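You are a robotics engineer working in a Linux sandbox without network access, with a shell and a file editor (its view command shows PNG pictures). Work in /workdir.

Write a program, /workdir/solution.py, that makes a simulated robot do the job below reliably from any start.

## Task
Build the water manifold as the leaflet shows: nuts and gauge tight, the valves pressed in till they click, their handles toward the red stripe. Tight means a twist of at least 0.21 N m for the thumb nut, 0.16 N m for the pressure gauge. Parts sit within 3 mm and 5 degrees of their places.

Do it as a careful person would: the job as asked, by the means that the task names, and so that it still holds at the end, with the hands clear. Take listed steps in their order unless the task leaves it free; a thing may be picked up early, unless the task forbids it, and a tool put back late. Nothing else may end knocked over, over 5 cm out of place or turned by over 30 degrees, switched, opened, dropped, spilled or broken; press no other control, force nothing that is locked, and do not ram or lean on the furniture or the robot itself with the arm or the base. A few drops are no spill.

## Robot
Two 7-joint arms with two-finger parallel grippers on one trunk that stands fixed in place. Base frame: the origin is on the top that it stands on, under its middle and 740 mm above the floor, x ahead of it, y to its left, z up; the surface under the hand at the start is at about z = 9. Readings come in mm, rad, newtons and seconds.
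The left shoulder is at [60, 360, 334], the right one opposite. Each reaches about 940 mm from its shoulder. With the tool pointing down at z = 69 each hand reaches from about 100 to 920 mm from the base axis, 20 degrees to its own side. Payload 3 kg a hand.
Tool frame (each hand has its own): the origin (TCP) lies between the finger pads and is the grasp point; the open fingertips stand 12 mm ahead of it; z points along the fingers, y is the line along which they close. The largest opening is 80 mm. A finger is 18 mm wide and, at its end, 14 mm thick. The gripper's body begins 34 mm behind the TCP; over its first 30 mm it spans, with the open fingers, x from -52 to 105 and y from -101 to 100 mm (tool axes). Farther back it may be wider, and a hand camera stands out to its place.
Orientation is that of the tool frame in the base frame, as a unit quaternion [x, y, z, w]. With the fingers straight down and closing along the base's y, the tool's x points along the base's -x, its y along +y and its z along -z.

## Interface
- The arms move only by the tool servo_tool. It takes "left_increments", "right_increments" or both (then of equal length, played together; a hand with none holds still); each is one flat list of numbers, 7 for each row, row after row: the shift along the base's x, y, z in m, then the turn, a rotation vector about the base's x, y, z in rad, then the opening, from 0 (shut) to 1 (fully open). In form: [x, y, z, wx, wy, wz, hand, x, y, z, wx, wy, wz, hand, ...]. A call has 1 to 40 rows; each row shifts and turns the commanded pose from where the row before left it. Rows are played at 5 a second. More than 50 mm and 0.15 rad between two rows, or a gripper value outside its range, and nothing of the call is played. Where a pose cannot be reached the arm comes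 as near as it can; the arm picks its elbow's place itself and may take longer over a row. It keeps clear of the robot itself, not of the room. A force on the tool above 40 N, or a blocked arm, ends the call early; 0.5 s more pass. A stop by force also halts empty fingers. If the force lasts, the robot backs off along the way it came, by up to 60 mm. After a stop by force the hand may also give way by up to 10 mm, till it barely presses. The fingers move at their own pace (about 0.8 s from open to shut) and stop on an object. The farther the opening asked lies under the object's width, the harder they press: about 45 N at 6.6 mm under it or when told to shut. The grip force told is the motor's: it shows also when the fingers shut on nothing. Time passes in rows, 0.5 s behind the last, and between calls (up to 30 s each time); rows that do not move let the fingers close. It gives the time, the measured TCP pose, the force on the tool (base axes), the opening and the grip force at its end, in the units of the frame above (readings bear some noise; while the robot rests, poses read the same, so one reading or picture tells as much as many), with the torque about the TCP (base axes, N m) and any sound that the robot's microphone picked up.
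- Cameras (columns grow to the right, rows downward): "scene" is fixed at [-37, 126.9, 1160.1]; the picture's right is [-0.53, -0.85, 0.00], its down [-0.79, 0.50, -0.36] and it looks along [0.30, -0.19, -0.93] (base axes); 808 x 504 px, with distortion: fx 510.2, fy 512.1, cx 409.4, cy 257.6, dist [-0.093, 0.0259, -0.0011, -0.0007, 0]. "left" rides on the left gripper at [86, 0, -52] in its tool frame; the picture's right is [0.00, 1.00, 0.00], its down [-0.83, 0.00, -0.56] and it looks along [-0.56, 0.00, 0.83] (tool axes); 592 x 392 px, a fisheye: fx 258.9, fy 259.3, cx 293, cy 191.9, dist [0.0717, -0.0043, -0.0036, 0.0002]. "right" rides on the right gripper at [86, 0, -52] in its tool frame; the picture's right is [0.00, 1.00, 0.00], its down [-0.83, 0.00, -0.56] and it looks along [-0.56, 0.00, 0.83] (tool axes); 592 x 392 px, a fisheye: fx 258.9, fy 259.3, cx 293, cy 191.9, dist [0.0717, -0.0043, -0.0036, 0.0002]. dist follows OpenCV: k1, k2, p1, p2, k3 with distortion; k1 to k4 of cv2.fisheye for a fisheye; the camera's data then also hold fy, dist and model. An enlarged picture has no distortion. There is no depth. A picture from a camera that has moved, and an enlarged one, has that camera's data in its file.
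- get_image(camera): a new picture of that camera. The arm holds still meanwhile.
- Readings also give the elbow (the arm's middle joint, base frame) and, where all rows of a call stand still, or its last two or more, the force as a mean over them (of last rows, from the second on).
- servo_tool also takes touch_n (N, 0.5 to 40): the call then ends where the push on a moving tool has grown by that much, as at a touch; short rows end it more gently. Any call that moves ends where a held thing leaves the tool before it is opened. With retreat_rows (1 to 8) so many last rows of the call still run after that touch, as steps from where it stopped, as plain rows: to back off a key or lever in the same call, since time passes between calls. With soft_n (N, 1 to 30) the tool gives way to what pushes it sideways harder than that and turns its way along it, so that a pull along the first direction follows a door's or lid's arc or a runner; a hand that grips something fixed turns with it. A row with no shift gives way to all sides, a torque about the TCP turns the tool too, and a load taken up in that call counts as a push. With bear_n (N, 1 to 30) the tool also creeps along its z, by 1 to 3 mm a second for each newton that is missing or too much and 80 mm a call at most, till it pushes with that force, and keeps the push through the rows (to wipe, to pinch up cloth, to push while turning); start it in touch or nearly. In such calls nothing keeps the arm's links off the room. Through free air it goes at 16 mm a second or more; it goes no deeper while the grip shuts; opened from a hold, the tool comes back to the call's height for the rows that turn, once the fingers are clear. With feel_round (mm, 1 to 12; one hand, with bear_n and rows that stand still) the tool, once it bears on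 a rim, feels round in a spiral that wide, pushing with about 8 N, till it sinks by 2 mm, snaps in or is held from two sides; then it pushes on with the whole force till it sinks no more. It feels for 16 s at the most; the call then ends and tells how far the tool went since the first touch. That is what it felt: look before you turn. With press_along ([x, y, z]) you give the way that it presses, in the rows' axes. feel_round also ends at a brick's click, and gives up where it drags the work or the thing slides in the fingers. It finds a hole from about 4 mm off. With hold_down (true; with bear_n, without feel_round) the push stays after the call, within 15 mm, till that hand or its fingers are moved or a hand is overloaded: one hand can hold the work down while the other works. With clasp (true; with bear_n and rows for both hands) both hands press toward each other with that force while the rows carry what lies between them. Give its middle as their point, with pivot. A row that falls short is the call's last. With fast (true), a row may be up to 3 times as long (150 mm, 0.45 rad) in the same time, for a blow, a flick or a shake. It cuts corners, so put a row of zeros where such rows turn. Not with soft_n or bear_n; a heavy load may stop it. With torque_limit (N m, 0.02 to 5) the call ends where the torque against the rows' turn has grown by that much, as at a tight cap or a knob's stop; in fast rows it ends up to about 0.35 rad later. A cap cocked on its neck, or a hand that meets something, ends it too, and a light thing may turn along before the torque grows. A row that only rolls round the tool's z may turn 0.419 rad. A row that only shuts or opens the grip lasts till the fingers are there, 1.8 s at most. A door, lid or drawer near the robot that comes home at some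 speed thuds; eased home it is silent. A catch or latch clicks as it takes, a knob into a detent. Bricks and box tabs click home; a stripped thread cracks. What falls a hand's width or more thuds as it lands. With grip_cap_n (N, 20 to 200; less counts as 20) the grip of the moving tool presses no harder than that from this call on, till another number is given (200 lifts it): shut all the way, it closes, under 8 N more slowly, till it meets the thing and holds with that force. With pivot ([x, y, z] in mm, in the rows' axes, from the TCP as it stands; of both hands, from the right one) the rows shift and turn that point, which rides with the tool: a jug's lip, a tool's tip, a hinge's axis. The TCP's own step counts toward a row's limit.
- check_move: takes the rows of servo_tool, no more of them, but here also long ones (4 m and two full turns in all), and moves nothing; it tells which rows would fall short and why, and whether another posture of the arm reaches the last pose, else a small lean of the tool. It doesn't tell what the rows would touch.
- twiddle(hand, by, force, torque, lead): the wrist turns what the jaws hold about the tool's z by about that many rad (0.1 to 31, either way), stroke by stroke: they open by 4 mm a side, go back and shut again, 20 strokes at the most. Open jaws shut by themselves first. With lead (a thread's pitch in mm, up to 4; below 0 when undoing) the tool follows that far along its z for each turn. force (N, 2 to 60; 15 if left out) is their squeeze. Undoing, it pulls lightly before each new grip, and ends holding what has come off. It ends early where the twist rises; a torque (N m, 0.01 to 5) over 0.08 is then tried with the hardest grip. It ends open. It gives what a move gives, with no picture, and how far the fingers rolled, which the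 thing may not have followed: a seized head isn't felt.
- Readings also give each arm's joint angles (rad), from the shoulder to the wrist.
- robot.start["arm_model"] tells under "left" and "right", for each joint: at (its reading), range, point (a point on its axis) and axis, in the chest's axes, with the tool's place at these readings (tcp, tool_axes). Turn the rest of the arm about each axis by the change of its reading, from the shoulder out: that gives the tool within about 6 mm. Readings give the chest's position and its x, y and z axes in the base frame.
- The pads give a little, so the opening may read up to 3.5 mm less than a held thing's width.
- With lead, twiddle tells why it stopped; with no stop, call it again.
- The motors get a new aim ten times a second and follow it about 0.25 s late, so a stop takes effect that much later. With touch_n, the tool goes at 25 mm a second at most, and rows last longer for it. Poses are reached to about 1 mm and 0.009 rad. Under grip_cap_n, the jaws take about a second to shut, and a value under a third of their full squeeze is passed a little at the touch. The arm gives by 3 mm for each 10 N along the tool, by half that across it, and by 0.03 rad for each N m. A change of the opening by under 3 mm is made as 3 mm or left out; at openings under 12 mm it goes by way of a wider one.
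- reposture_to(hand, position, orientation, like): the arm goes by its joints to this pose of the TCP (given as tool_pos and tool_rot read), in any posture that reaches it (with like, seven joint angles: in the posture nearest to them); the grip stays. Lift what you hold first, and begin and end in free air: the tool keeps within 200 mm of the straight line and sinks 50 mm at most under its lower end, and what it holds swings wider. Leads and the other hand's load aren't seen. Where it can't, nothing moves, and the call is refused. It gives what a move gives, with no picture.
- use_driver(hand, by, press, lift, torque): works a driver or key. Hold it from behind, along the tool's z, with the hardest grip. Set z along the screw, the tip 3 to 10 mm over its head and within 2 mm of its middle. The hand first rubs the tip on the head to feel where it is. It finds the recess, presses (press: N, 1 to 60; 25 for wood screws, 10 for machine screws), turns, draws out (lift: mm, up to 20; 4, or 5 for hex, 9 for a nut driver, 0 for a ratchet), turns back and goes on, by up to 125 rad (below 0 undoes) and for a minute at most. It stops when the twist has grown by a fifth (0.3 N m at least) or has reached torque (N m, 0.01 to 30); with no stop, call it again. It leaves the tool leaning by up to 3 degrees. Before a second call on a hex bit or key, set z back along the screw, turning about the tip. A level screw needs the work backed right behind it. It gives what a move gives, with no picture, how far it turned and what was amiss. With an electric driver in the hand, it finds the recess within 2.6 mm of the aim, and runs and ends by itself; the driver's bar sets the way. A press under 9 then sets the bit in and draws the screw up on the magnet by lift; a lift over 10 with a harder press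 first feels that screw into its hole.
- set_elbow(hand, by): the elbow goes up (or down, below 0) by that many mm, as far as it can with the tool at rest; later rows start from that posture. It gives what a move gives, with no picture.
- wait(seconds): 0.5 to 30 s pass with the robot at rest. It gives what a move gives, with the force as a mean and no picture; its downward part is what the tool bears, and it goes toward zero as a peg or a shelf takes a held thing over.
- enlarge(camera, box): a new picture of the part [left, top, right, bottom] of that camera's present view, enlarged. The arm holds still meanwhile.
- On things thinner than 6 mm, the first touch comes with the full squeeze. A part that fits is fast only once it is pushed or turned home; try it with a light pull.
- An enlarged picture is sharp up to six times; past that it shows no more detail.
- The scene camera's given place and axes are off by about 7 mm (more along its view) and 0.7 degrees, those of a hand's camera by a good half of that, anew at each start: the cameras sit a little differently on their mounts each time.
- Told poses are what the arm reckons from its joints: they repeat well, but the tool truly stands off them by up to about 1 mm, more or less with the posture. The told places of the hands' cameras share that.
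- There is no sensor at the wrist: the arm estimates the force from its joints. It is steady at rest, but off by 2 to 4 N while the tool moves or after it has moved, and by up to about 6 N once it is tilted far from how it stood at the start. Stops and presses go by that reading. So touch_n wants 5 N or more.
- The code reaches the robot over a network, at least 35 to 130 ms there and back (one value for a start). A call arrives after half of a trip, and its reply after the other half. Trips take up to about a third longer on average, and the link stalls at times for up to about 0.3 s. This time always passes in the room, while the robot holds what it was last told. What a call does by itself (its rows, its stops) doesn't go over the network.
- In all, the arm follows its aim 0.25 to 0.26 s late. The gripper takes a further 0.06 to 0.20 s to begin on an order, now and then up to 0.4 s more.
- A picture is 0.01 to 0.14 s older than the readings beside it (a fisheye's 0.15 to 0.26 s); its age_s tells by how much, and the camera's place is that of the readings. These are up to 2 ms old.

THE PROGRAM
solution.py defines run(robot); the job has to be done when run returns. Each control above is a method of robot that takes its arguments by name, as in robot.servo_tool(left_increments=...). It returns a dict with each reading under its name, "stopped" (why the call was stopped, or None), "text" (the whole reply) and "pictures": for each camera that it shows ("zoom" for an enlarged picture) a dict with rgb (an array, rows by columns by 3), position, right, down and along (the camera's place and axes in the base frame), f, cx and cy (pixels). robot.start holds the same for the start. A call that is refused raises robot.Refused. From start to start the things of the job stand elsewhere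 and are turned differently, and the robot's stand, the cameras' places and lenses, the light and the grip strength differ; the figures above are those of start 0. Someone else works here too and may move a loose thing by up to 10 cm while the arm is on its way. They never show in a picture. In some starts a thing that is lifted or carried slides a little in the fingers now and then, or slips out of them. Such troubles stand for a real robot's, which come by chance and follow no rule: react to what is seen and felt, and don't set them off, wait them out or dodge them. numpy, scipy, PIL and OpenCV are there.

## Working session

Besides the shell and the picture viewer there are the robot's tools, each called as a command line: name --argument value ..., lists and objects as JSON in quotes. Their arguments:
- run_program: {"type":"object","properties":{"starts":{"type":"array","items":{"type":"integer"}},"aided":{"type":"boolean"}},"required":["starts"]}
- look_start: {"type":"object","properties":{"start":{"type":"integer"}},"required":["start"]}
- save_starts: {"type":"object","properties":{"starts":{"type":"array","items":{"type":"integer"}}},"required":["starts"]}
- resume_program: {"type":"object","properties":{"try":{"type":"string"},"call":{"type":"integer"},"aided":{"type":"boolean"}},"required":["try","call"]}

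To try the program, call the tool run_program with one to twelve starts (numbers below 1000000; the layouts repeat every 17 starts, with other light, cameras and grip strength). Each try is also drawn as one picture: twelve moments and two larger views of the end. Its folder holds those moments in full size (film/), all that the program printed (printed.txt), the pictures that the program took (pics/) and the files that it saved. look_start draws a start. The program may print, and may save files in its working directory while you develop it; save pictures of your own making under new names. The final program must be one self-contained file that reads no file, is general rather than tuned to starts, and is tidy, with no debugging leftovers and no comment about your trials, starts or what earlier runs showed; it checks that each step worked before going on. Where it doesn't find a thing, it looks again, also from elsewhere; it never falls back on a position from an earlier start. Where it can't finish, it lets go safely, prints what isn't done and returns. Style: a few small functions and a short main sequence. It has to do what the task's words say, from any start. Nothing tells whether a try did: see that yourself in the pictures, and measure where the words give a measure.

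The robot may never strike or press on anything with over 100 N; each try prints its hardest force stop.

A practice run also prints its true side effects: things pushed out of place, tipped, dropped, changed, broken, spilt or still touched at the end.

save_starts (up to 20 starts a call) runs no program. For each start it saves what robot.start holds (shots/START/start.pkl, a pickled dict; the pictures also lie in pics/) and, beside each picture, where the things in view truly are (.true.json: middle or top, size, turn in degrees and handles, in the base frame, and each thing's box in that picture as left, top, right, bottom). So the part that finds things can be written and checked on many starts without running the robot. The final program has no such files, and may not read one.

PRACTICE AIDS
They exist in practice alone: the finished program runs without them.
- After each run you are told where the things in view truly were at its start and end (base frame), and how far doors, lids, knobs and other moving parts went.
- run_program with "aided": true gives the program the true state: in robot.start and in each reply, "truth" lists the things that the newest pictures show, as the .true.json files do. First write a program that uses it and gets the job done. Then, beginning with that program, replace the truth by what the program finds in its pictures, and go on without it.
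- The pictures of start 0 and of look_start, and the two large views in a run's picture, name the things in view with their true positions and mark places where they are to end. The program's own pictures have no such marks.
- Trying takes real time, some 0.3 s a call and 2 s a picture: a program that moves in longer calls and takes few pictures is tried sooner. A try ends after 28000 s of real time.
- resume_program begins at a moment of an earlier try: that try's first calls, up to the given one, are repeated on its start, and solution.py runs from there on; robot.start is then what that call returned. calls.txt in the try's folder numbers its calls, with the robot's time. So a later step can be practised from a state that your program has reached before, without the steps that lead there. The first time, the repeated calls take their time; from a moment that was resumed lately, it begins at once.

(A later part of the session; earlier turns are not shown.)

```bash
cd /workdir && cat src/kin.py src/arm.py src/move.py
```

```text
# ---------------------------------------------------------------- kinematics


class Chain:
    """The joints of one arm."""

    def __init__(self, model, chest):
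        self.at, self.axis = np.array(model["at"]), unit(np.array(model["axis"]) @ chest[:3, :3].T)
        self.point = apply(chest, model["point"])
        self.low, self.high = (np.array(model["range"]) + (0.03, -0.03)).T
        self.tool = chest @ pose(model["tcp"], Rotation.from_matrix(np.array(model["tool_axes"]).T).as_matrix())
        self.rest = np.array([0, 0, 0, 2.1, 0, 1.0, (self.low[6] + self.high[6]) / 2])
        self.refused = []

    def forward(self, q):
        """Tool poses, joint places and joint axes for rows of joint angles."""
        T = np.tile(np.eye(4), (len(q), 1, 1))
        points, axes = [], []
        for axis, point, angle in zip(self.axis, self.point, (q - self.at).T):
            points.append(T[:, :3, :3] @ point + T[:, :3, 3])
            axes.append(T[:, :3, :3] @ axis)
            step = np.tile(np.eye(4), (len(q), 1, 1))
            step[:, :3, :3] = Rotation.from_rotvec(angle[:, None] * axis).as_matrix()
            step[:, :3, 3] = point - step[:, :3, :3] @ point
            T = T @ step
        return T @ self.tool, np.stack(points, 1), np.stack(axes, 1)

    def follow(self, goals, q, rounds=40):
        """Joint angles near q that reach the goals, and whether they do."""
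        q = np.clip(q, self.low, self.high)
        for k in range(rounds + 1):
            T, points, axes = self.forward(q)
            turn = Rotation.from_matrix(goals[:, :3, :3] @ T[:, :3, :3].swapaxes(1, 2)).as_rotvec()
            error = np.hstack([(goals - T)[:, :3, 3] / 400, turn])
            if k == rounds:
                return q, np.abs(error).max(1) < 0.003
            J = np.concatenate([np.cross(axes, T[:, None, :3, 3] - points) / 400, axes], 2).swapaxes(1, 2)
            room = np.clip(np.stack([q - self.low, self.high - q]) + 0.08, 0, 0.6)
            ease = (k < rounds - 8) * np.clip(
                (self.rest - q) * [.02, 0, .15, 0, .05, 0, .02] + 0.03 * (1 / room[0] - 1 / room[1]), -0.3, 0.3)
            wanted = error[..., None] - J @ ease[..., None]
            move = ease + (J.swapaxes(1, 2) @ np.linalg.solve(J @ J.swapaxes(1, 2) + 1e-3 * np.eye(6), wanted))[..., 0]
            q = np.clip(q + move / np.maximum(1, np.abs(move).max(1, keepdims=True) / 0.4), self.low, self.high)

    def strain(self, q):
        """How awkward a posture is: far from rest, near a limit or nearly stretched."""
        room = np.minimum(q - self.low, self.high - q)
        return ((q - self.rest) ** 2 @ [.1, .1, .3, .1, .15, .1, .05] + (np.maximum(0.3 - room, 0) ** 2).sum(-1) * 25
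                + np.maximum(1.0 - q[..., 3], 0) ** 2 * 20)

    def barred(self, q):
        """Whether the arm cannot swing to a posture: it folds the wrist onto the shoulder, or it was refused."""
        return np.any([q[..., 3] + 0.2 * np.abs(np.sin(q[..., 2])) > 3.0,
                       *(np.abs(q - refused)[..., :4].max(-1) < 0.1 for refused in self.refused)], 0)

    def postures(self, goals):
        """For each goal the postures that reach it, at many rolls of the last joint (nan: none)."""
        (tool,), (points,), (axes,) = self.forward(np.zeros((1, 7)))
        signs, roll = axes.sum(1).round(), np.linspace(self.low[6], self.high[6], 48)
        unroll = np.array([tool[:3, :3] @ apply(spin(-axes[6], angle), np.eye(3)).T for angle in roll])
        R = goals[:, None, :3, :3] @ unroll
        wrist = goals[:, None, :3, 3] + R @ (points[5] - points[6]) + (goals[:, None, :3, :3] @ ((points[6] - tool[:3, 3]) @ tool[:3, :3]))
        x, y, z = np.einsum("nkij,nki->jnk", R, points[1] - wrist)
        upper, lower = (points[[1, 5]] - points[3]) @ [1, 0, 1j]
        with np.errstate(invalid="ignore"):
            elbow = np.angle(lower / upper) % (2 * np.pi) - np.arccos(
                (abs(upper) ** 2 + abs(lower) ** 2 - x * x - y * y - z * z) / abs(2 * upper * lower))
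            back = upper * np.exp(1j * elbow) - lower
            across = np.sqrt(back.real ** 2 - y * y) * np.array([1, -1])[:, None, None]
        twist, tip = np.angle(back.real * (across - 1j * y)), np.angle((x + 1j * z) * (across - 1j * back.imag) / 1j) + np.pi / 2
        forearm = np.nan_to_num(np.stack(np.broadcast_arrays(elbow, twist, tip), -1))
        R = R @ Rotation.from_euler("YZY", forearm.reshape(-1, 3)).inv().as_matrix().reshape(*twist.shape, 3, 3)
        q = [np.stack(np.broadcast_arrays(np.arctan2(s * R[..., 1, 2], s * R[..., 0, 2]), s * np.arccos(R[..., 2, 2].clip(-1, 1)),
                                          np.arctan2(s * R[..., 2, 1], -s * R[..., 2, 0]), elbow, twist, tip, roll * signs[6]), -1)
             for s in (1, -1)]
        return np.concatenate(np.concatenate(q), 1) * signs

    def solve(self, goals):
        """The easiest posture for each goal and its strain (inf: out of reach)."""
        goals = np.array(goals).reshape(-1, 4, 4)
        q = self.postures(goals)
        strain = np.where(((q >= self.low) & (q <= self.high)).all(2) & ~self.barred(q), self.strain(q), np.inf)
        q, strain = np.nan_to_num(q[np.arange(len(q)), strain.argmin(1)]), strain.min(1)
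        eased, reached = self.follow(goals, q, 16)
        better = reached & ~self.barred(eased) & (self.strain(eased) < strain)
        return np.where(better[:, None], eased, q), np.where(better, self.strain(eased), strain)

    def links(self, q):
        """Centres of balls that enclose the arm: two at the shoulder, three to the elbow, four to the wrist, one past it."""
        T, points, axes = self.forward(q)
        shoulder, elbow, wrist = points[:, 1], points[:, 3], points[:, 5]
        return np.stack([shoulder + k * axes[:, 1] for k in (-60, 60)] + [shoulder + (elbow - shoulder) * k for k in (.3, .65, 1)]
                        + [elbow + (wrist - elbow) * k for k in (.25, .5, .75, 1)] + [T[:, :3, 3] - 205 * T[:, :3, 2]], 1)

    def tools(self, q):
        return self.forward(q)[0]


# ---------------------------------------------------------------- the arms

LINK_RADIUS, ARMS_APART, BERTH, SWAY = 68, 200, 25, 0.25
BALL = [Solid(None, LINK_RADIUS * 1.12 * unit(np.array(list(itertools.product((-1, 0, 1), repeat=3)))))]


class Trouble(Exception):
    """A step did not work."""


class Arm:
    """One arm with its gripper and its camera."""

    def __init__(self, robot, readings, name):
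        self.robot, self.readings, self.name = robot, readings, name
        chest = pose(readings["chest position"], np.array(readings["chest axes"]).T)
        self.chain = Chain(readings["arm_model"][name], chest)
        self.foot = (FOOT, shift(*self.chain.point[0, :2]))
        self.lens = View(readings["pictures"][name])
        self.camera = inv(self.T) @ self.lens.told
        self.mount = np.eye(4)
        self.opening = self.gap
        self.load, self.hold, self.width, self.sure = None, None, 0, False

    def read(self, what):
        return np.array(self.readings[f"{self.name}_{what}"], float)

    @property
    def T(self):
        return pose(self.read("tool_pos"), Rotation.from_quat(self.read("tool_rot")).as_matrix())

    @property
    def q(self):
        return self.read("joint angles")

    @property
    def gap(self):
        return float(self.read("finger_gap"))

    def shape(self, sway=0.0):
        """The hand and what it holds, which may tip by so much between the fingers, in the tool frame."""
        load = [Solid(None, np.vstack([apply(spin(Y, tip) @ inv(self.hold), self.load.kind.corners) for tip in (-sway, 0, sway)]))
                ] if self.load else []
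        return hand_shape(round(self.gap)) + load

    def body(self, q):
        """The whole arm in a posture, as things."""
        return [(self.shape(), self.chain.tools(q[None])[0])] + [(BALL, pose(p)) for p in self.chain.links(q[None])[0]]

    def call(self, control, **arguments):
        try:
            reply = getattr(self.robot, control)(**arguments)
        except self.robot.Refused as refusal:
            raise Trouble(f"{control} was refused: {refusal}") from None
        self.readings.update(reply)
        return reply

    def play(self, step, turn, count, **guards):
        row = [*np.divide(step, 1000), *turn, min(self.opening / 80, 1)]
        return self.call("servo_tool", **{f"{self.name}_increments": [float(v) for v in row] * count}, **guards)

    def rest(self, seconds=0.5):
        return self.call("wait", seconds=seconds)

    def grip(self, opening):
        self.opening = opening
        return self.play((0, 0, 0), (0, 0, 0), 3)

    def slide(self, goal, pace=5.0, **guards):
        """Move the tool straight to a pose, pace mm a row; the reply tells of a stop."""
        step, turn = (goal - self.T)[:3, 3], rotvec(goal @ inv(self.T))
        count = int(min(40, max(norm(step) / pace, norm(turn) * 100 / pace) + 1))
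        return self.play(step / count, turn / count, count, **guards)

    def swing(self, q):
        """Move by the joints to the posture q."""
        goal = self.chain.tools(q[None])[0]
        try:
            reply = self.call("reposture_to", hand=self.name, position=goal[:3, 3].tolist(), like=q.tolist(),
                              orientation=Rotation.from_matrix(goal[:3, :3]).as_quat().tolist())
        except Trouble:
            self.chain.refused = [q, *self.chain.refused[:9]]
            raise
        if reply["stopped"] or apart(self.T, goal)[0] > 8:
            raise Trouble(f"the {self.name} arm stopped on its way: {reply['stopped']}")

    def picture(self, points=None):
        """A picture from the hand, enlarged on the points if some are given."""
        if points is None:
            return View(self.call("get_image", camera=self.name)["pictures"][self.name], self.mount)
        pixels = self.lens.project(points, self.T @ self.camera @ self.mount)
        size = np.array(self.lens.rgb.shape[1::-1])
        middle = np.clip((pixels.min(0) + pixels.max(0)) / 2, 30, size - 30)
        half = np.clip(np.ptp(pixels, axis=0) / 2 + 12, 45, 170)
        frame = np.concatenate([np.maximum(middle - half, 0), np.minimum(middle + half, size)])
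        return View(self.call("enlarge", camera=self.name, box=[int(v) for v in frame])["pictures"]["zoom"], self.mount)


# ---------------------------------------------------------------- free moves

DOWN = spin(Y, np.pi)


class Cell:
    """The arms and what is known of the room."""

    def __init__(self, robot):
        readings = dict(robot.start)
        self.arms = [Arm(robot, readings, name) for name in ("left", "right")]
        self.fixtures = [(TABLE, np.eye(4)), (POLE, np.eye(4))]
        self.unseen = [([box(None, (100, 900), (-900, 1100), (0, 130)), box(None, (560, 900), (-900, 1100), (0, 255))],
                        np.eye(4)), (WALLS, shift(280, min(290, self.arms[1].T[1, 3] + 670)))]
        self.parts = []
        self.plate = None
        self.rng = np.random.default_rng(0)

    def other(self, arm):
        return self.arms[arm is self.arms[0]]

    def things(self, without=None):
        """All that stands still."""
        held = [arm.load for arm in self.arms]
        return (self.fixtures + [arm.foot for arm in self.arms]
                + [(p.kind.shape, p.T) for p in self.parts if p.T is not None and p not in [without, *held]])

    def look(self, arm, points=None):
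        """A picture from a hand that knows where the robot itself is in it."""
        view = arm.picture(points)
        view.arm, view.tool, other = arm, view.told @ inv(arm.camera), self.other(arm)
        view.robot = ([(hand_shape(round(arm.gap))[:3], view.tool), (hand_shape(round(other.gap)), other.T)]
                      + arm.body(arm.q)[1:8] + other.body(other.q)[1:])
        return view

    def room(self, arm, q, shape=None, without=None):
        """How much room the hand, its load and the links have in each posture, wherever the other arm is."""
        other, shape, things = self.other(arm), shape or arm.shape(SWAY), self.things(without) + self.unseen
        tools, links = arm.chain.tools(q), arm.chain.links(q)
        own = [(BALL, pose(arm.chain.point[1]))] + [(BALL, shifts(links[:, k])) for k in (2, 3, 4, 5)]
        return np.min([gaps(shape, tools, things + own, 100),
                       gaps(shape, tools, [other.foot, (BALL, pose(other.chain.point[1]))], 100) - 12,
                       norm(links[:, :9] - other.chain.point[1], axis=2).min(1) - ARMS_APART,
                       links_room(links[:, 2:], [thing for thing in things if thing is not arm.foot])], 0)

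    def between(self, arm, q, theirs):
        """The room between an arm in each posture and the other arm in the posture theirs."""
        hand, *balls = self.other(arm).body(theirs)
        shape, tools, links = arm.shape(), arm.chain.tools(q), arm.chain.links(q)
        return np.min([gaps(shape, tools, [hand], 100), gaps(shape, tools, balls, 100) - 12, links_room(links, [hand]) - 12,
                       *(norm(links[:, :9] - T[:3, 3], axis=2).min(1) - ARMS_APART for _, T in balls[:9])], 0)

    def room_now(self, arm, q):
        return np.minimum(self.room(arm, q), self.between(arm, q, self.other(arm).q))


def links_room(links, things):
    return np.min([solid.height(apply(inv(T), links)).max(2).min(1) for solids, T in things for solid in solids], 0) - LINK_RADIUS


def grow_way(cell, arm, ends, free):
    """Postures in short free steps from one end to the other: two trees grow toward each other till they meet."""
    trees, stride = [[[end]] for end in ends], np.array([.05, .05, .05, .05, .1, .1, .12])
    for turn in range(80):
        mine, theirs = trees[turn % 2], trees[1 - turn % 2]
        tips, others = np.array([way[-1] for way in mine]), np.array([way[-1] for way in theirs])
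        closest = np.argsort(norm((others[:, None] - tips) / stride, axis=2).min(1))[:3]
        aims = ends[0] + cell.rng.random((24, 1)) * (ends[1] - ends[0]) + cell.rng.normal(size=(24, 7)) * (0.4 + turn / 60)
        aims = np.vstack([others[closest], others[-4:], aims.clip(arm.chain.low, arm.chain.high)])
        nearest = norm((aims[:, None] - tips) / stride, axis=2).argmin(1)
        shares = np.arange(1, 13)[:, None] / np.abs((aims - tips[nearest]) / stride).max(1).clip(1)
        lines = tips[nearest] + shares.clip(0, 1)[..., None] * (aims - tips[nearest])
        for k, count in enumerate(free(lines.reshape(-1, 7)).reshape(12, -1).cumprod(0).sum(0)):
            if count and k < len(closest) and shares[count - 1, k] >= 1:
                return (mine[nearest[k]] + theirs[closest[k]][::-1])[::1 - 2 * (turn % 2)]
            if count:
                mine.append(mine[nearest[k]] + [lines[count - 1, k]])
    raise Trouble(f"the {arm.name} arm has no free way")


def swing_to(cell, arm, goal):
    """Bring an arm to a posture by straight moves of its joints that touch nothing."""
    def free(q):
        away = np.abs(q[:, None] - ends)[..., :4].max(2)
        return ((cell.room_now(arm, q) > (rooms - 3 + 50 * away).min(1).clip(None, BERTH))
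                & (arm.chain.tools(q)[:, 2, 3] > lowest - 20) & ~(arm.chain.barred(q) & (away[:, 0] > 0.25)))

    def straight(a, b):
        q = np.linspace(a, b, int(np.abs(b - a).max() / 0.04) + 3)
        places = arm.chain.tools(q)[:, :3, 3]
        return (places[:, 2].min() > places[[0, -1], 2].min() - 35
                and norm(places - np.linspace(*places[[0, -1]], len(q)), axis=1).max() < 170 and free(q).all())

    ends = np.array([arm.q, goal])
    rooms, lowest = cell.room_now(arm, ends), arm.chain.tools(ends)[:, 2, 3].min()
    if rooms[1] < 1 or arm.chain.barred(goal):
        raise Trouble(f"the {arm.name} arm has no room there")
    way = list(ends) if straight(*ends) else grow_way(cell, arm, ends, free)
    while len(way) > 1:
        way = way[next((k for k in range(len(way) - 1, 1, -1) if straight(way[0], way[k])), 1):]
        arm.swing(way[0])


def first_that_works(action, options):
    """Carry out the action with the first of the options with which it works; that option."""
    for option in options:
        with contextlib.suppress(Trouble):
            action(*option)
            return option
    raise Trouble("no way was found")


def park(cell, arm, theirs):
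    """Fold an arm up, out of the way of the postures that the other is going to pass."""
    q = np.array([[a, lean, 0, bend, 0, np.pi - lean - bend, roll] for a in np.radians(np.arange(-90, 91, 10))
                  for lean, bend in ((-0.5, 2.4), (-0.9, 2.4), (-0.8, 2.0)) for roll in (-1.5, 0)])
    q = q[cell.room_now(arm, q) > 10]
    rooms = np.array([cell.between(arm, q, posture) for posture in theirs])
    cost = np.abs(q - arm.q).sum(1) + 100 / rooms.clip(10).min(0) + 300 / rooms[-1].clip(1)
    first_that_works(swing_to, [(cell, arm, posture) for posture in q[np.argsort(cost)[:4]]])


def travel(cell, arm, q):
    """Bring an arm to a posture through free air; the other arm makes way."""
    other, swept = cell.other(arm), np.linspace(arm.q, q, 6)[1:]
    if (cell.between(arm, swept, other.q) < [35, 35, 35, 35, 70]).any():
        with contextlib.suppress(Trouble):
            park(cell, other, swept)
    swing_to(cell, arm, q)


def viewpoints(cell, arm, target, distance, leans):
    """Tool poses and postures that look at a point, the direction of each look, and its cost."""
    sight = apply(arm.camera, [0, -0.12 * distance, distance])
    tools = np.array([pose(target) @ spin(Z, yaw) @ spin(Y, 0.48 - lean) @ DOWN @ pose(-sight)
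                      for lean in leans for yaw in np.radians(np.arange(0, 360, 30) + cell.rng.uniform(0, 30))])
    q, strain = arm.chain.solve(tools)
    ways = unit((tools @ arm.camera)[:, :3, 3] - target)
    hidden = first_hit(cell.things(), target + 50 * ways, ways)[0] < distance
    cost = strain + 0.3 * np.abs(q - arm.q).max(1) + 10 * hidden + np.where(cell.room(arm, q) < BERTH, np.inf, 0)
    return tools, q, ways, cost


def go_look(cell, arms, target, distance, leans, extra=lambda tools, ways: 0):
    """Bring the best placed of the arms to where its camera looks at a point; that arm."""
    options = []
    for arm, farther in itertools.product(arms, (0, 130)):
        tools, q, ways, cost = viewpoints(cell, arm, np.array(target, float), distance + farther, leans)
        options += zip(cost + extra(tools, ways) + farther / 20, itertools.repeat(arm), q)
    options.sort(key=lambda option: option[0])
    _, arm, _ = first_that_works(travel, [(cell, arm, q) for cost, arm, q in options[:8] if cost < 40])
    arm.rest()
    return arm
```

```bash
cd /workdir && cat src/plan.py src/work.py
```

```text
# ---------------------------------------------------------------- the parts and how they can be held

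SPARE, TIGHT, BACK = 12, 6, 60


def pinches(point, closing, width, cost, depths=(0, 4, 8)):
    """Grasps across a thing from all sides: the tool's pose in the thing's frame, the width and the cost."""
    first = -Z if abs(closing[2]) < 0.5 else X
    for y, angle, depth in itertools.product((closing, -closing), np.radians(np.arange(0, 360, 15)), depths):
        z = apply(spin(y, angle), first)
        yield pose(point - depth * z, np.array([np.cross(y, z), y, z]).T), width, cost + depth ** 2 / 50


def round_pinches(point, width, cost, depths=(0, 4, 8), step=30):
    for angle in np.radians(np.arange(0, 180, step)):
        yield from pinches(point, apply(spin(Z, angle), X), width, cost, depths)


class Kind(Looks):
    """A kind of part: how it looks, lies, is held and goes in."""

    def __init__(self, name, shape, step, ups, turns, grasps, lean):
        super().__init__(shape, step)
        self.name, self.ups, self.lean = name, ups, lean
        self.hover = shift(z=40 + self.radius / 4)
        self.turns = np.array([spin(Z, 2 * np.pi * k / turns) for k in range(turns)])
        self.grasps, self.widths, self.costs = (np.array(column) for column in zip(*grasps))
        itself = [(shape, np.eye(4))]
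        fits = (self.room_for(2, np.eye(4), itself) > 0) & (gaps(LENS, self.grasps, itself) > 0)
        self.grasps, self.widths, self.costs = self.grasps[fits], self.widths[fits], self.costs[fits]

    def room_for(self, spare, T, things):
        """The room that a hand, opened by so much more than needed, has at each grasp of a part at T."""
        room = np.zeros(len(self.grasps))
        for width in set(self.widths):
            room[self.widths == width] = gaps(hand_shape(min(80, int(width) + spare), BACK), T @ self.grasps[self.widths == width], things, 12)
        return room

    def beside(self, hold, width):
        """The added cost of each grasp while the other hand has this hold."""
        room = self.room_for(SPARE, np.eye(4), [(hand_shape(width + SPARE, BACK), hold)])
        return np.where(room > 3, (12 - room) / 4, np.inf)

    @functools.cache
    def beside_grasp(self, k):
        return self.beside(self.grasps[k], int(self.widths[k]))


def bar_kind(colour):
    grasps = [grasp for y in (8, -20, 36, -50, 66) for grasp in pinches((0, y, 20), X, 29, abs(y - 8) / 12, (0, 6, 11))]
    grasps += [*pinches((0, 8, 15), Z, 30, 1, (2,)), *pinches((0, -52, 15), Z, 30, 5, (2,))]
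    grasps += [grasp for y in PORTS[1:] for grasp in round_pinches((0, y, 42.5), 28, 4, (0,))]
    return Kind(f"{colour} bar", bar_shape(colour), 8, [Z, X, -X], 1, grasps, 0.8)


def valve_kind(colour):
    grasps = [*round_pinches(Z * 4.5, 15, 0.5, step=15), *round_pinches(Z * 62, 22, 1.5, step=15), *pinches(Z * 33.4, Z, 67, 2),
              *pinches(Z * 44, Y, 23, 0), *pinches((6, 0, 44), X, 35, 1), *pinches((6, 0, 30), X, 35, 1)]
    grasps += [grasp for x in (-6, 6) for grasp in pinches((x, 0, 33.4), Z, 67, 3.5, (4, 8))]
    return Kind(f"{colour} valve", valve_shape(colour), 3.5, [Y, -Y, X, Z, -Z], 1, grasps, 0.28)


@functools.cache
def kinds():
    strap = [grasp for x in (0, -25, 25, -50, 50) for grasp in pinches((x, 0, 13), Y, 24, abs(x) / 40, (2, 5, 8))]
    strap += [grasp for x in (0, -42, 42) for grasp in pinches((x, 0, 13), Z, 8, 1, (2,))]
    gauge = [*round_pinches(Z * 31, 50, 0, (0, 4, 12)), *round_pinches(Z * 8, 19, 1, (0, 4)), *pinches(Z * 21, Z, 42, 3, (0,))]
    nut = [*round_pinches(Z * 13, 31, 0, (2.5, 8)), *round_pinches(Z * -2, 17, 2, (0,))]
    return {kind.name: kind for kind in [
        bar_kind("red"), bar_kind("blue"), valve_kind("red"), valve_kind("blue"),
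        Kind("gauge", GAUGE, 4, [Z, -Z, X + Z], 12, gauge, 0.1), Kind("strap", STRAP, 4.5, [Z, -Z, Y], 2, strap, 0.8),
        Kind("nut", NUT, 3, [Z, -Z, X], 12, nut, 0.1)]}


class Part:
    def __init__(self, kind, T=None):
        self.kind, self.T, self.placed, self.tries = kind, T, False, 0

    @property
    def middle(self):
        return apply(self.T, self.kind.centre)


# ---------------------------------------------------------------- choosing grasps

HANDOVER = 4


def reach_costs(cell, arm, tools, aside, without=None):
    """Postures for tool poses shifted aside, and the cost of reaching both those and the poses themselves."""
    if not len(tools):
        return np.zeros((0, 7)), np.zeros(0)
    q_aside, cost = arm.chain.solve(aside)
    q, reached = arm.chain.follow(tools, q_aside, 16)
    wrist = hand_shape(40)[-1:]
    room = np.minimum(cell.room(arm, q, wrist, without=without), cell.room(arm, q_aside, wrist, without=without))
    room = np.min([room, *(gaps(hand_shape(40), poses, [cell.other(arm).foot]) - 27 for poses in (aside, tools))], 0)
    return q_aside, np.where(reached & (room > 5), (cost + arm.chain.strain(q)) / 2 + 10 / room.clip(5), np.inf)


def placings(cell, arm, kind, goals, holds, widths):
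    """For each hold the cost of putting the part at its best goal, which goal that is, and the posture above it."""
    tools = goals[None] @ holds[:, None]
    room = np.array([gaps(hand_shape(int(width) + TIGHT, BACK), row, cell.things(), 10) if -hold[2, 2] > math.cos(kind.lean)
                     else np.zeros(len(goals)) for row, hold, width in zip(tools, holds, widths)])
    cost, q = np.full(room.shape, np.inf), np.zeros((*room.shape, 7))
    q[room > 0.8], cost[room > 0.8] = reach_costs(cell, arm, tools[room > 0.8], kind.hover @ tools[room > 0.8])
    best = cost.argmin(1)
    return cost.min(1) + 20 * (1 + holds[:, 2, 2]), best, q[np.arange(len(holds)), best]


def prospects(cell, kind, goals):
    """For each arm what each grasp will cost till the part is at a goal, with one handover at most."""
    direct = {arm: placings(cell, arm, kind, goals, kind.grasps, kind.widths)[0] + kind.costs for arm in cell.arms}
    upright = np.flatnonzero(kind.grasps[:, 2, 2] < -0.99)
    return {arm: np.min([direct[arm]] + [kind.costs + HANDOVER + kind.beside_grasp(int(k)) + direct[cell.other(arm)][k]
                                         for k in upright if direct[cell.other(arm)][k] < np.inf], 0)
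            for arm in cell.arms}


def pickings(cell, part, goals):
    """The ways to pick a part up that lead to a goal, best first: arm, grasp, opening and the posture before it."""
    kind, options, later = part.kind, [], prospects(cell, part.kind, goals)
    wide, narrow = (kind.room_for(spare, part.T, cell.things(part)) for spare in (SPARE, TIGHT))
    ks = np.flatnonzero(narrow > 1)
    for arm in cell.arms:
        tools = part.T @ kind.grasps[ks]
        postures, costs = reach_costs(cell, arm, tools, tools @ shift(z=-BACK), part)
        costs += (3 - wide[ks]).clip(0, 5) + 3 * (1 + tools[:, 2, 2]) + cell.rng.random(len(ks)) * 3 * (part.tries - 1)
        for i in np.argsort(costs + np.minimum(later[arm][ks], 12))[:min(30, np.isfinite(costs).sum())]:
            k = int(ks[i])
            twice = kind.costs[k] + HANDOVER + np.min(kind.beside_grasp(k) + later[cell.other(arm)])
            opening = kind.widths[k] + (SPARE if wide[k] > min(2, narrow[k] - 0.5) else TIGHT)
            options.append((costs[i] + min(later[arm][k], twice), arm, k, opening, postures[i]))
    return [option[1:] for option in sorted(options, key=lambda option: option[0]) if option[0] < 60]


def draggings(cell, part):
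    """The ways to slide a part to where more grasps reach it, best first: arm, shift and the posture over the part."""
    kind, things, options = part.kind, cell.things(part), []
    top = apply(part.T, kind.heart) * [1, 1, 0] + Z * apply(part.T, kind.corners)[:, 2].max()
    tools = np.array([pose(top) @ spin(Z, yaw) @ pose(turn=lean) @ DOWN @ shift(z=-12) for yaw in np.radians(np.arange(0, 360, 30))
                      for lean in np.array([0 * X, X, -X, Y, -Y]) * 0.3])
    starts = [(arm, *reach_costs(cell, arm, tools, shift(z=BACK) @ tools, part)) for arm in cell.arms]
    for angle, length in itertools.product(np.radians(np.arange(0, 360, 20)), (40, 90, 180)):
        way = apply(spin(Z, angle), length * X)
        path = shifts(np.linspace(0, way, 10))
        room = gaps(kind.shape, path @ part.T, things[1:])
        if room.min() > min(room[0] - 0.5, 4) and part.middle[0] + way[0] > 110 and abs(part.middle[1] + way[1] - cell.plate.T[1, 3]) < 700:
            gain = np.sqrt((kind.room_for(SPARE, path[-1] @ part.T, things) > 2).mean()) * 60 - length / 40
            clear = gaps(hand_shape(0, BACK), path[:, None] @ tools, things, 10).reshape(10, -1).min(0)
            for arm, postures, costs in starts:
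                costs = np.where(clear > 3, costs + reach_costs(cell, arm, tools, path[-1] @ tools, part)[1] - clear / 3, np.inf)
                options.append((costs.min() + 30 * (1 + tools[costs.argmin(), 2, 2]) - gain, arm, way, postures[costs.argmin()]))
    return [option[1:] for option in sorted(options, key=lambda option: option[0]) if option[0] < 60]


def meeting(cell, giver, grasp):
    """Where the giver should hold its part for the other hand to take a grasp: the cost and both postures."""
    taker = cell.other(giver)
    poses = np.tile(np.eye(4), (3000, 1, 1))
    poses[:, :3, :3] = Rotation.random(3000, random_state=0).as_matrix()
    poses[:, :3, 3] = cell.rng.uniform((280, -170, 130), (470, 170, 270), (3000, 3)) - poses[:, :3, :3] @ giver.load.kind.centre
    ease = sum(((poses @ hold)[:, :3, 2] * unit(poses[:, :3, 3] - arm.chain.point[0] - 200 * Z)).sum(1)
               for arm, hold in ((giver, giver.hold), (taker, grasp)))
    poses = poses[np.argsort(-ease)[:120]]
    q_giver, cost = giver.chain.solve(poses @ giver.hold)
    q_taker, more = reach_costs(cell, taker, poses @ grasp, poses @ grasp @ shift(z=-BACK))
    room = np.minimum(cell.room(giver, q_giver), gaps(hand_shape(80, BACK), poses @ grasp, cell.things()))
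    links = norm(giver.chain.links(q_giver)[:, :9, None] - taker.chain.links(q_taker)[:, None, :9], axis=3).min((1, 2))
    cost = np.where((room > BERTH) & (links > ARMS_APART + 50), cost + more + poses[:, 2, 3] / 100, np.inf)
    k = cost.argmin()
    return cost[k], q_giver[k], q_taker[k]


# ---------------------------------------------------------------- taking parts

HELD, SLIPPED = [.04, .04, .04, .01, .03, .02], [1, .04, 1, .01, 1, .02]


def look_about(cell, place, distance, *views):
    """Pictures of a place from two sides, with those that there are already."""
    def from_aside(_, ways):
        return 6 * (1 - ways[:, 2]) + sum(25 * np.maximum(0, ways @ unit(view.T[:3, 3] - place) - 0.8) for view in views)

    while len(views) < 2:
        views += (cell.look(go_look(cell, cell.arms, place, distance, (0.1, 0.4, 0.65, 0.9), from_aside)),)
    return views


def seek_missing(cell, place):
    """Seek the parts whose place is not known: about a place, then on the whole bench."""
    if any(part.T is None for part in cell.parts):
        with contextlib.suppress(Trouble):
            find_parts(cell, look_about(cell, place * [1, 1, 0], 330), place, (220, 220))
    if any(part.T is None for part in cell.parts):
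        find_parts(cell, overview(cell, cell.rng.uniform(-70, 70, 2)), apply(cell.plate.T, (40, 0, 0)), (400, 740))


def inspect(cell, part):
    """Look at a part from two sides and learn how it, and what lies about it, stands now; whether it is still there."""
    middle = part.middle
    views = look_about(cell, middle, 210 + part.kind.radius / 2)
    for other in cell.parts:
        if other.T is not None and not other.placed and norm(other.middle - middle) < 150 + other.kind.radius:
            mask_known(views, cell.things(other))
            if other is part or other.kind.match(views, other.T[None])[1] > 0.8:
                other.T = search(other.kind, views, cell.things(other), apply(other.T, [other.kind.heart]), other.T)
    find_parts(cell, views, middle, (140, 140))
    return part.T is not None and norm(part.middle - middle) < 40


def choose(cell, kind, goal):
    """The part of a kind to take next, freshly seen; one that lies at the goal comes first."""
    for _ in range(3):
        loose, place = [part for part in cell.parts if part.kind is kind and not part.placed and part.T is not None], goal
        if loose:
            part = min(loose, key=lambda part: (norm(part.middle - goal) > 70, part.tries // 2))
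            place = part.middle
            if inspect(cell, part):
                return part
        seek_missing(cell, place)
    raise Trouble(f"no {kind.name} is to be seen")


def close_up(cell, arm, kind, T):
    arm.rest()
    return cell.look(arm, apply(T, kind.corners))


def grasp(arm, part, k):
    """From before a grasp: go in, close the fingers and see that they hold the part."""
    before, opening, goal, width = arm.T, arm.opening, part.T @ part.kind.grasps[k], part.kind.widths[k]
    if not arm.slide(goal @ shift(z=-BACK / 3), touch_n=8)["stopped"]:
        arm.slide(goal, touch_n=8)
    if apart(arm.T, goal)[0] < 3.5:
        arm.grip(0)
        if -4.5 < arm.gap - width < 4:
            arm.load, arm.width, arm.sure, part.tries = part, arm.gap, False, 0
            arm.hold = part.kind.grasps[k] @ pose((inv(goal) @ arm.T)[:3, 3] * [1, 0, 1])
            return
        arm.grip(opening)
    arm.slide(before, touch_n=15)
    raise Trouble(f"the {part.kind.name} was not where the fingers went")


def measure_hold(cell, arm, *views):
    """See how the part lies between the fingers, where it may have slid or tipped; the picture of that."""
    def fit(hold, shares, reaches):
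        T, quality = kind.fit(views, arm.T @ inv(hold), cell.things(), slack_along(arm.T, shares), reaches)
        return inv(T) @ arm.T, quality

    def score(found):
        return found[1] - 0.15 - np.dot(apart(found[0], arm.hold), (0.004, 0.3))

    arm.rest()
    if arm.gap < arm.width - 4:
        raise Trouble(f"the {arm.load.kind.name} has slipped out")
    kind, views = arm.load.kind, [cell.look(arm), *views]
    hold, quality = fit(arm.hold, HELD, (5, 3, 2, 1.2))
    note("hold", kind.name, (inv(hold) - inv(arm.hold))[:3, 3], np.degrees(rotvec(inv(hold) @ arm.hold)), "q %.2f" % quality, err(cell, kind, arm.T @ inv(hold)))
    if quality < 0.58:
        slid = [fit(arm.hold @ inv(pose((x, 0, z), Y * tip)), SLIPPED, (8, 3))
                for x in (-9, 0, 9) for z in (-4, 5, 14) for tip in np.linspace(-0.45, 0.45, 5)]
        best = max((fit(each, SLIPPED, (3, 2, 1.2)) for each, _ in sorted(slid, key=score)[-4:]), key=score)
        note("slid?", (inv(best[0]) - inv(arm.hold))[:3, 3], np.degrees(rotvec(inv(best[0]) @ arm.hold)), "q %.2f score %.2f" % (best[1], score(best)), err(cell, kind, arm.T @ inv(best[0])))
        hold = best[0] if score(best) > quality else hold
    arm.sure = len(views) > 1 or (arm.sure or quality > 0.45) and not has_slid(arm.hold, hold)
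    arm.hold = hold
    return views[0]


def has_slid(before, hold):
    return np.greater(apart(before, hold), (4, 0.06)).any()


def drag_clear(cell, part):
    """Slide a part out of a tight spot, with the shut fingertips on top of it."""
    def drag(arm, way, q):
        note("drag", part.kind.name, arm.name, part.middle, way)
        arm.grip(0)
        travel(cell, arm, q)
        arm.slide(shift(z=-BACK - 20) @ arm.T, 3, touch_n=6)
        arm.play(way / 30, (0, 0, 0), 30, bear_n=7, press_along=[0, 0, -1])
        arm.slide(shift(z=BACK) @ arm.T, 8)
        part.T = pose(way) @ part.T

    first_that_works(drag, draggings(cell, part)[:6])


def pick_up(cell, kind, goals):
    """Take up a loose part of a kind in a way that leads to one of the goals."""
    def approach(arm, k, opening, q):
        note("pick", kind.name, arm.name, opening, kind.grasps[k][:3, 3], kind.grasps[k][:3, 2], (part.T @ kind.grasps[k])[:3, 2])
        arm.grip(opening)
        travel(cell, arm, q)

    part = choose(cell, kind, goals[0, :3, 3])
    part.tries += 1
    if part.tries % 4 == 0 or not (options := pickings(cell, part, goals)):
        drag_clear(cell, part)
        raise Trouble(f"the {kind.name} lay in a tight spot")
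    arm, k, _, _ = first_that_works(approach, options[:10])
    view, slack = close_up(cell, arm, kind, part.T), LEVEL.copy()
    slack[:3, :3] = np.eye(3) - 0.98 * np.outer(*[unit(part.middle - view.T[:3, 3])] * 2)
    T, quality = kind.fit([view], part.T, cell.things(part), slack)
    note("last look", (T - part.T)[:3, 3], np.degrees(rotvec(T @ inv(part.T))), "q %.2f" % quality, err(cell, kind, T))
    if quality < 0.35:
        raise Trouble(f"the {kind.name} has been moved")
    part.T = T
    grasp(arm, part, k)
    if arm.slide(shift(z=15) @ arm.T, touch_n=15)["stopped"] and arm.gap > arm.width - 4:
        let_go(arm, TIGHT)
        raise Trouble(f"the {kind.name} is stuck")
    arm.slide(shift(z=kind.radius / 4) @ arm.T @ shift(z=-BACK * 0.7), 8, touch_n=20)
    measure_hold(cell, arm)


def present(cell, giver, costs):
    """Bring the other hand before one of the cheapest grasps, and see the hold with both cameras; that grasp and its picture."""
    def meet(k, q_giver, q_taker):
        note("meet", kind.widths[k], kind.grasps[k][:3, 3], kind.grasps[k][:3, 2], giver.chain.forward(q_giver[None])[0][0][:3, 2:].T)
        taker.grip(kind.widths[k] + SPARE)
        travel(cell, giver, q_giver)
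        swing_to(cell, taker, q_taker)

    kind, taker = giver.load.kind, cell.other(giver)
    costs = costs + kind.beside(giver.hold, round(giver.gap) + 1)
    options = [(k, *meeting(cell, giver, kind.grasps[k])) for k in np.argsort(costs)[:4] if costs[k] < np.inf]
    options.sort(key=lambda option: costs[option[0]] + option[1])
    k, _, _ = first_that_works(meet, [(k, *postures) for k, cost, *postures in options if cost < 60])
    view = close_up(cell, taker, kind, giver.T @ inv(giver.hold))
    measure_hold(cell, giver, view)
    return k, view


def hand_over(cell, giver, goals):
    """Pass the part to the other hand, which takes it by a grasp that leads to a goal, unless it has slid meanwhile."""
    part, kind, taker, before = giver.load, giver.load.kind, cell.other(giver), giver.hold
    k, view = present(cell, giver, prospects(cell, kind, goals)[taker])
    if has_slid(before, giver.hold) or kind.beside(giver.hold, round(giver.gap) - 4)[k] == np.inf:
        return
    T = giver.T @ inv(giver.hold)
    part.T, quality = kind.fit([view], T, [], FREE * 0.03)
    note("taker sees", (inv(T) @ part.T)[:3, 3], np.degrees(rotvec(inv(T) @ part.T)), "q %.2f" % quality, err(cell, kind, part.T))
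    grasp(taker, part, k)
    let_go(giver, SPARE)
    measure_hold(cell, taker)


def fetch(cell, kind, goals):
    """Get a part of a kind into a hand that can put it at one of the goals; that arm."""
    if not any(arm.load for arm in cell.arms):
        pick_up(cell, kind, goals)
    for _ in range(6):
        arm = max(cell.arms, key=lambda arm: bool(arm.load))
        if placings(cell, arm, kind, goals, arm.hold[None], [arm.gap])[0][0] > 30:
            hand_over(cell, arm, goals)
        elif arm.sure:
            return arm
        else:
            present(cell, arm, kind.costs)
    raise Trouble(f"the {kind.name} cannot be brought to its place")


def let_go(arm, spare):
    """Open the fingers and draw back."""
    arm.load.T, arm.load = arm.T @ inv(arm.hold), None
    arm.grip(max(arm.width + spare, arm.gap))
    arm.slide(arm.T @ shift(z=-BACK), 10)


def set_down(cell, arm):
    """Lay what the hand holds on a free spot of the bench."""
    kind, spots = arm.load.kind, grid(cell.plate.T[:3, 3], (180, 540), 60).reshape(-1, 3)
    poses = shift(z=2) @ rest_poses(kind, spots)[::3]
    poses = poses[gaps(kind.shape, poses, cell.things()[1:]) > 45]
    poses = poses[gaps(hand_shape(round(arm.gap) + SPARE, BACK), poses @ arm.hold, cell.things(), 12) > 1]
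    tools = poses[cell.rng.permutation(len(poses))[:150]] @ arm.hold
    q, cost = reach_costs(cell, arm, tools, kind.hover @ tools)
    best = np.argsort(cost + norm(tools[:, :2, 3] - (400, 0), axis=1) / 100)[:5]
    first_that_works(travel, [(cell, arm, q[k]) for k in best if cost[k] < np.inf])
    arm.slide(shift(z=-15) @ inv(kind.hover) @ arm.T, 3, touch_n=6)
    let_go(arm, SPARE)


def recover(cell, keep):
    """After trouble: seek a part that has left the fingers, and keep or lay down one that has not."""
    for arm in cell.arms:
        if arm.load:
            arm.grip(0)
            if arm.gap < arm.width - 4:
                arm.load.T, arm.load = None, None
                arm.grip(80)
                seek_missing(cell, arm.T[:3, 3])
            elif not keep:
                set_down(cell, arm)
```

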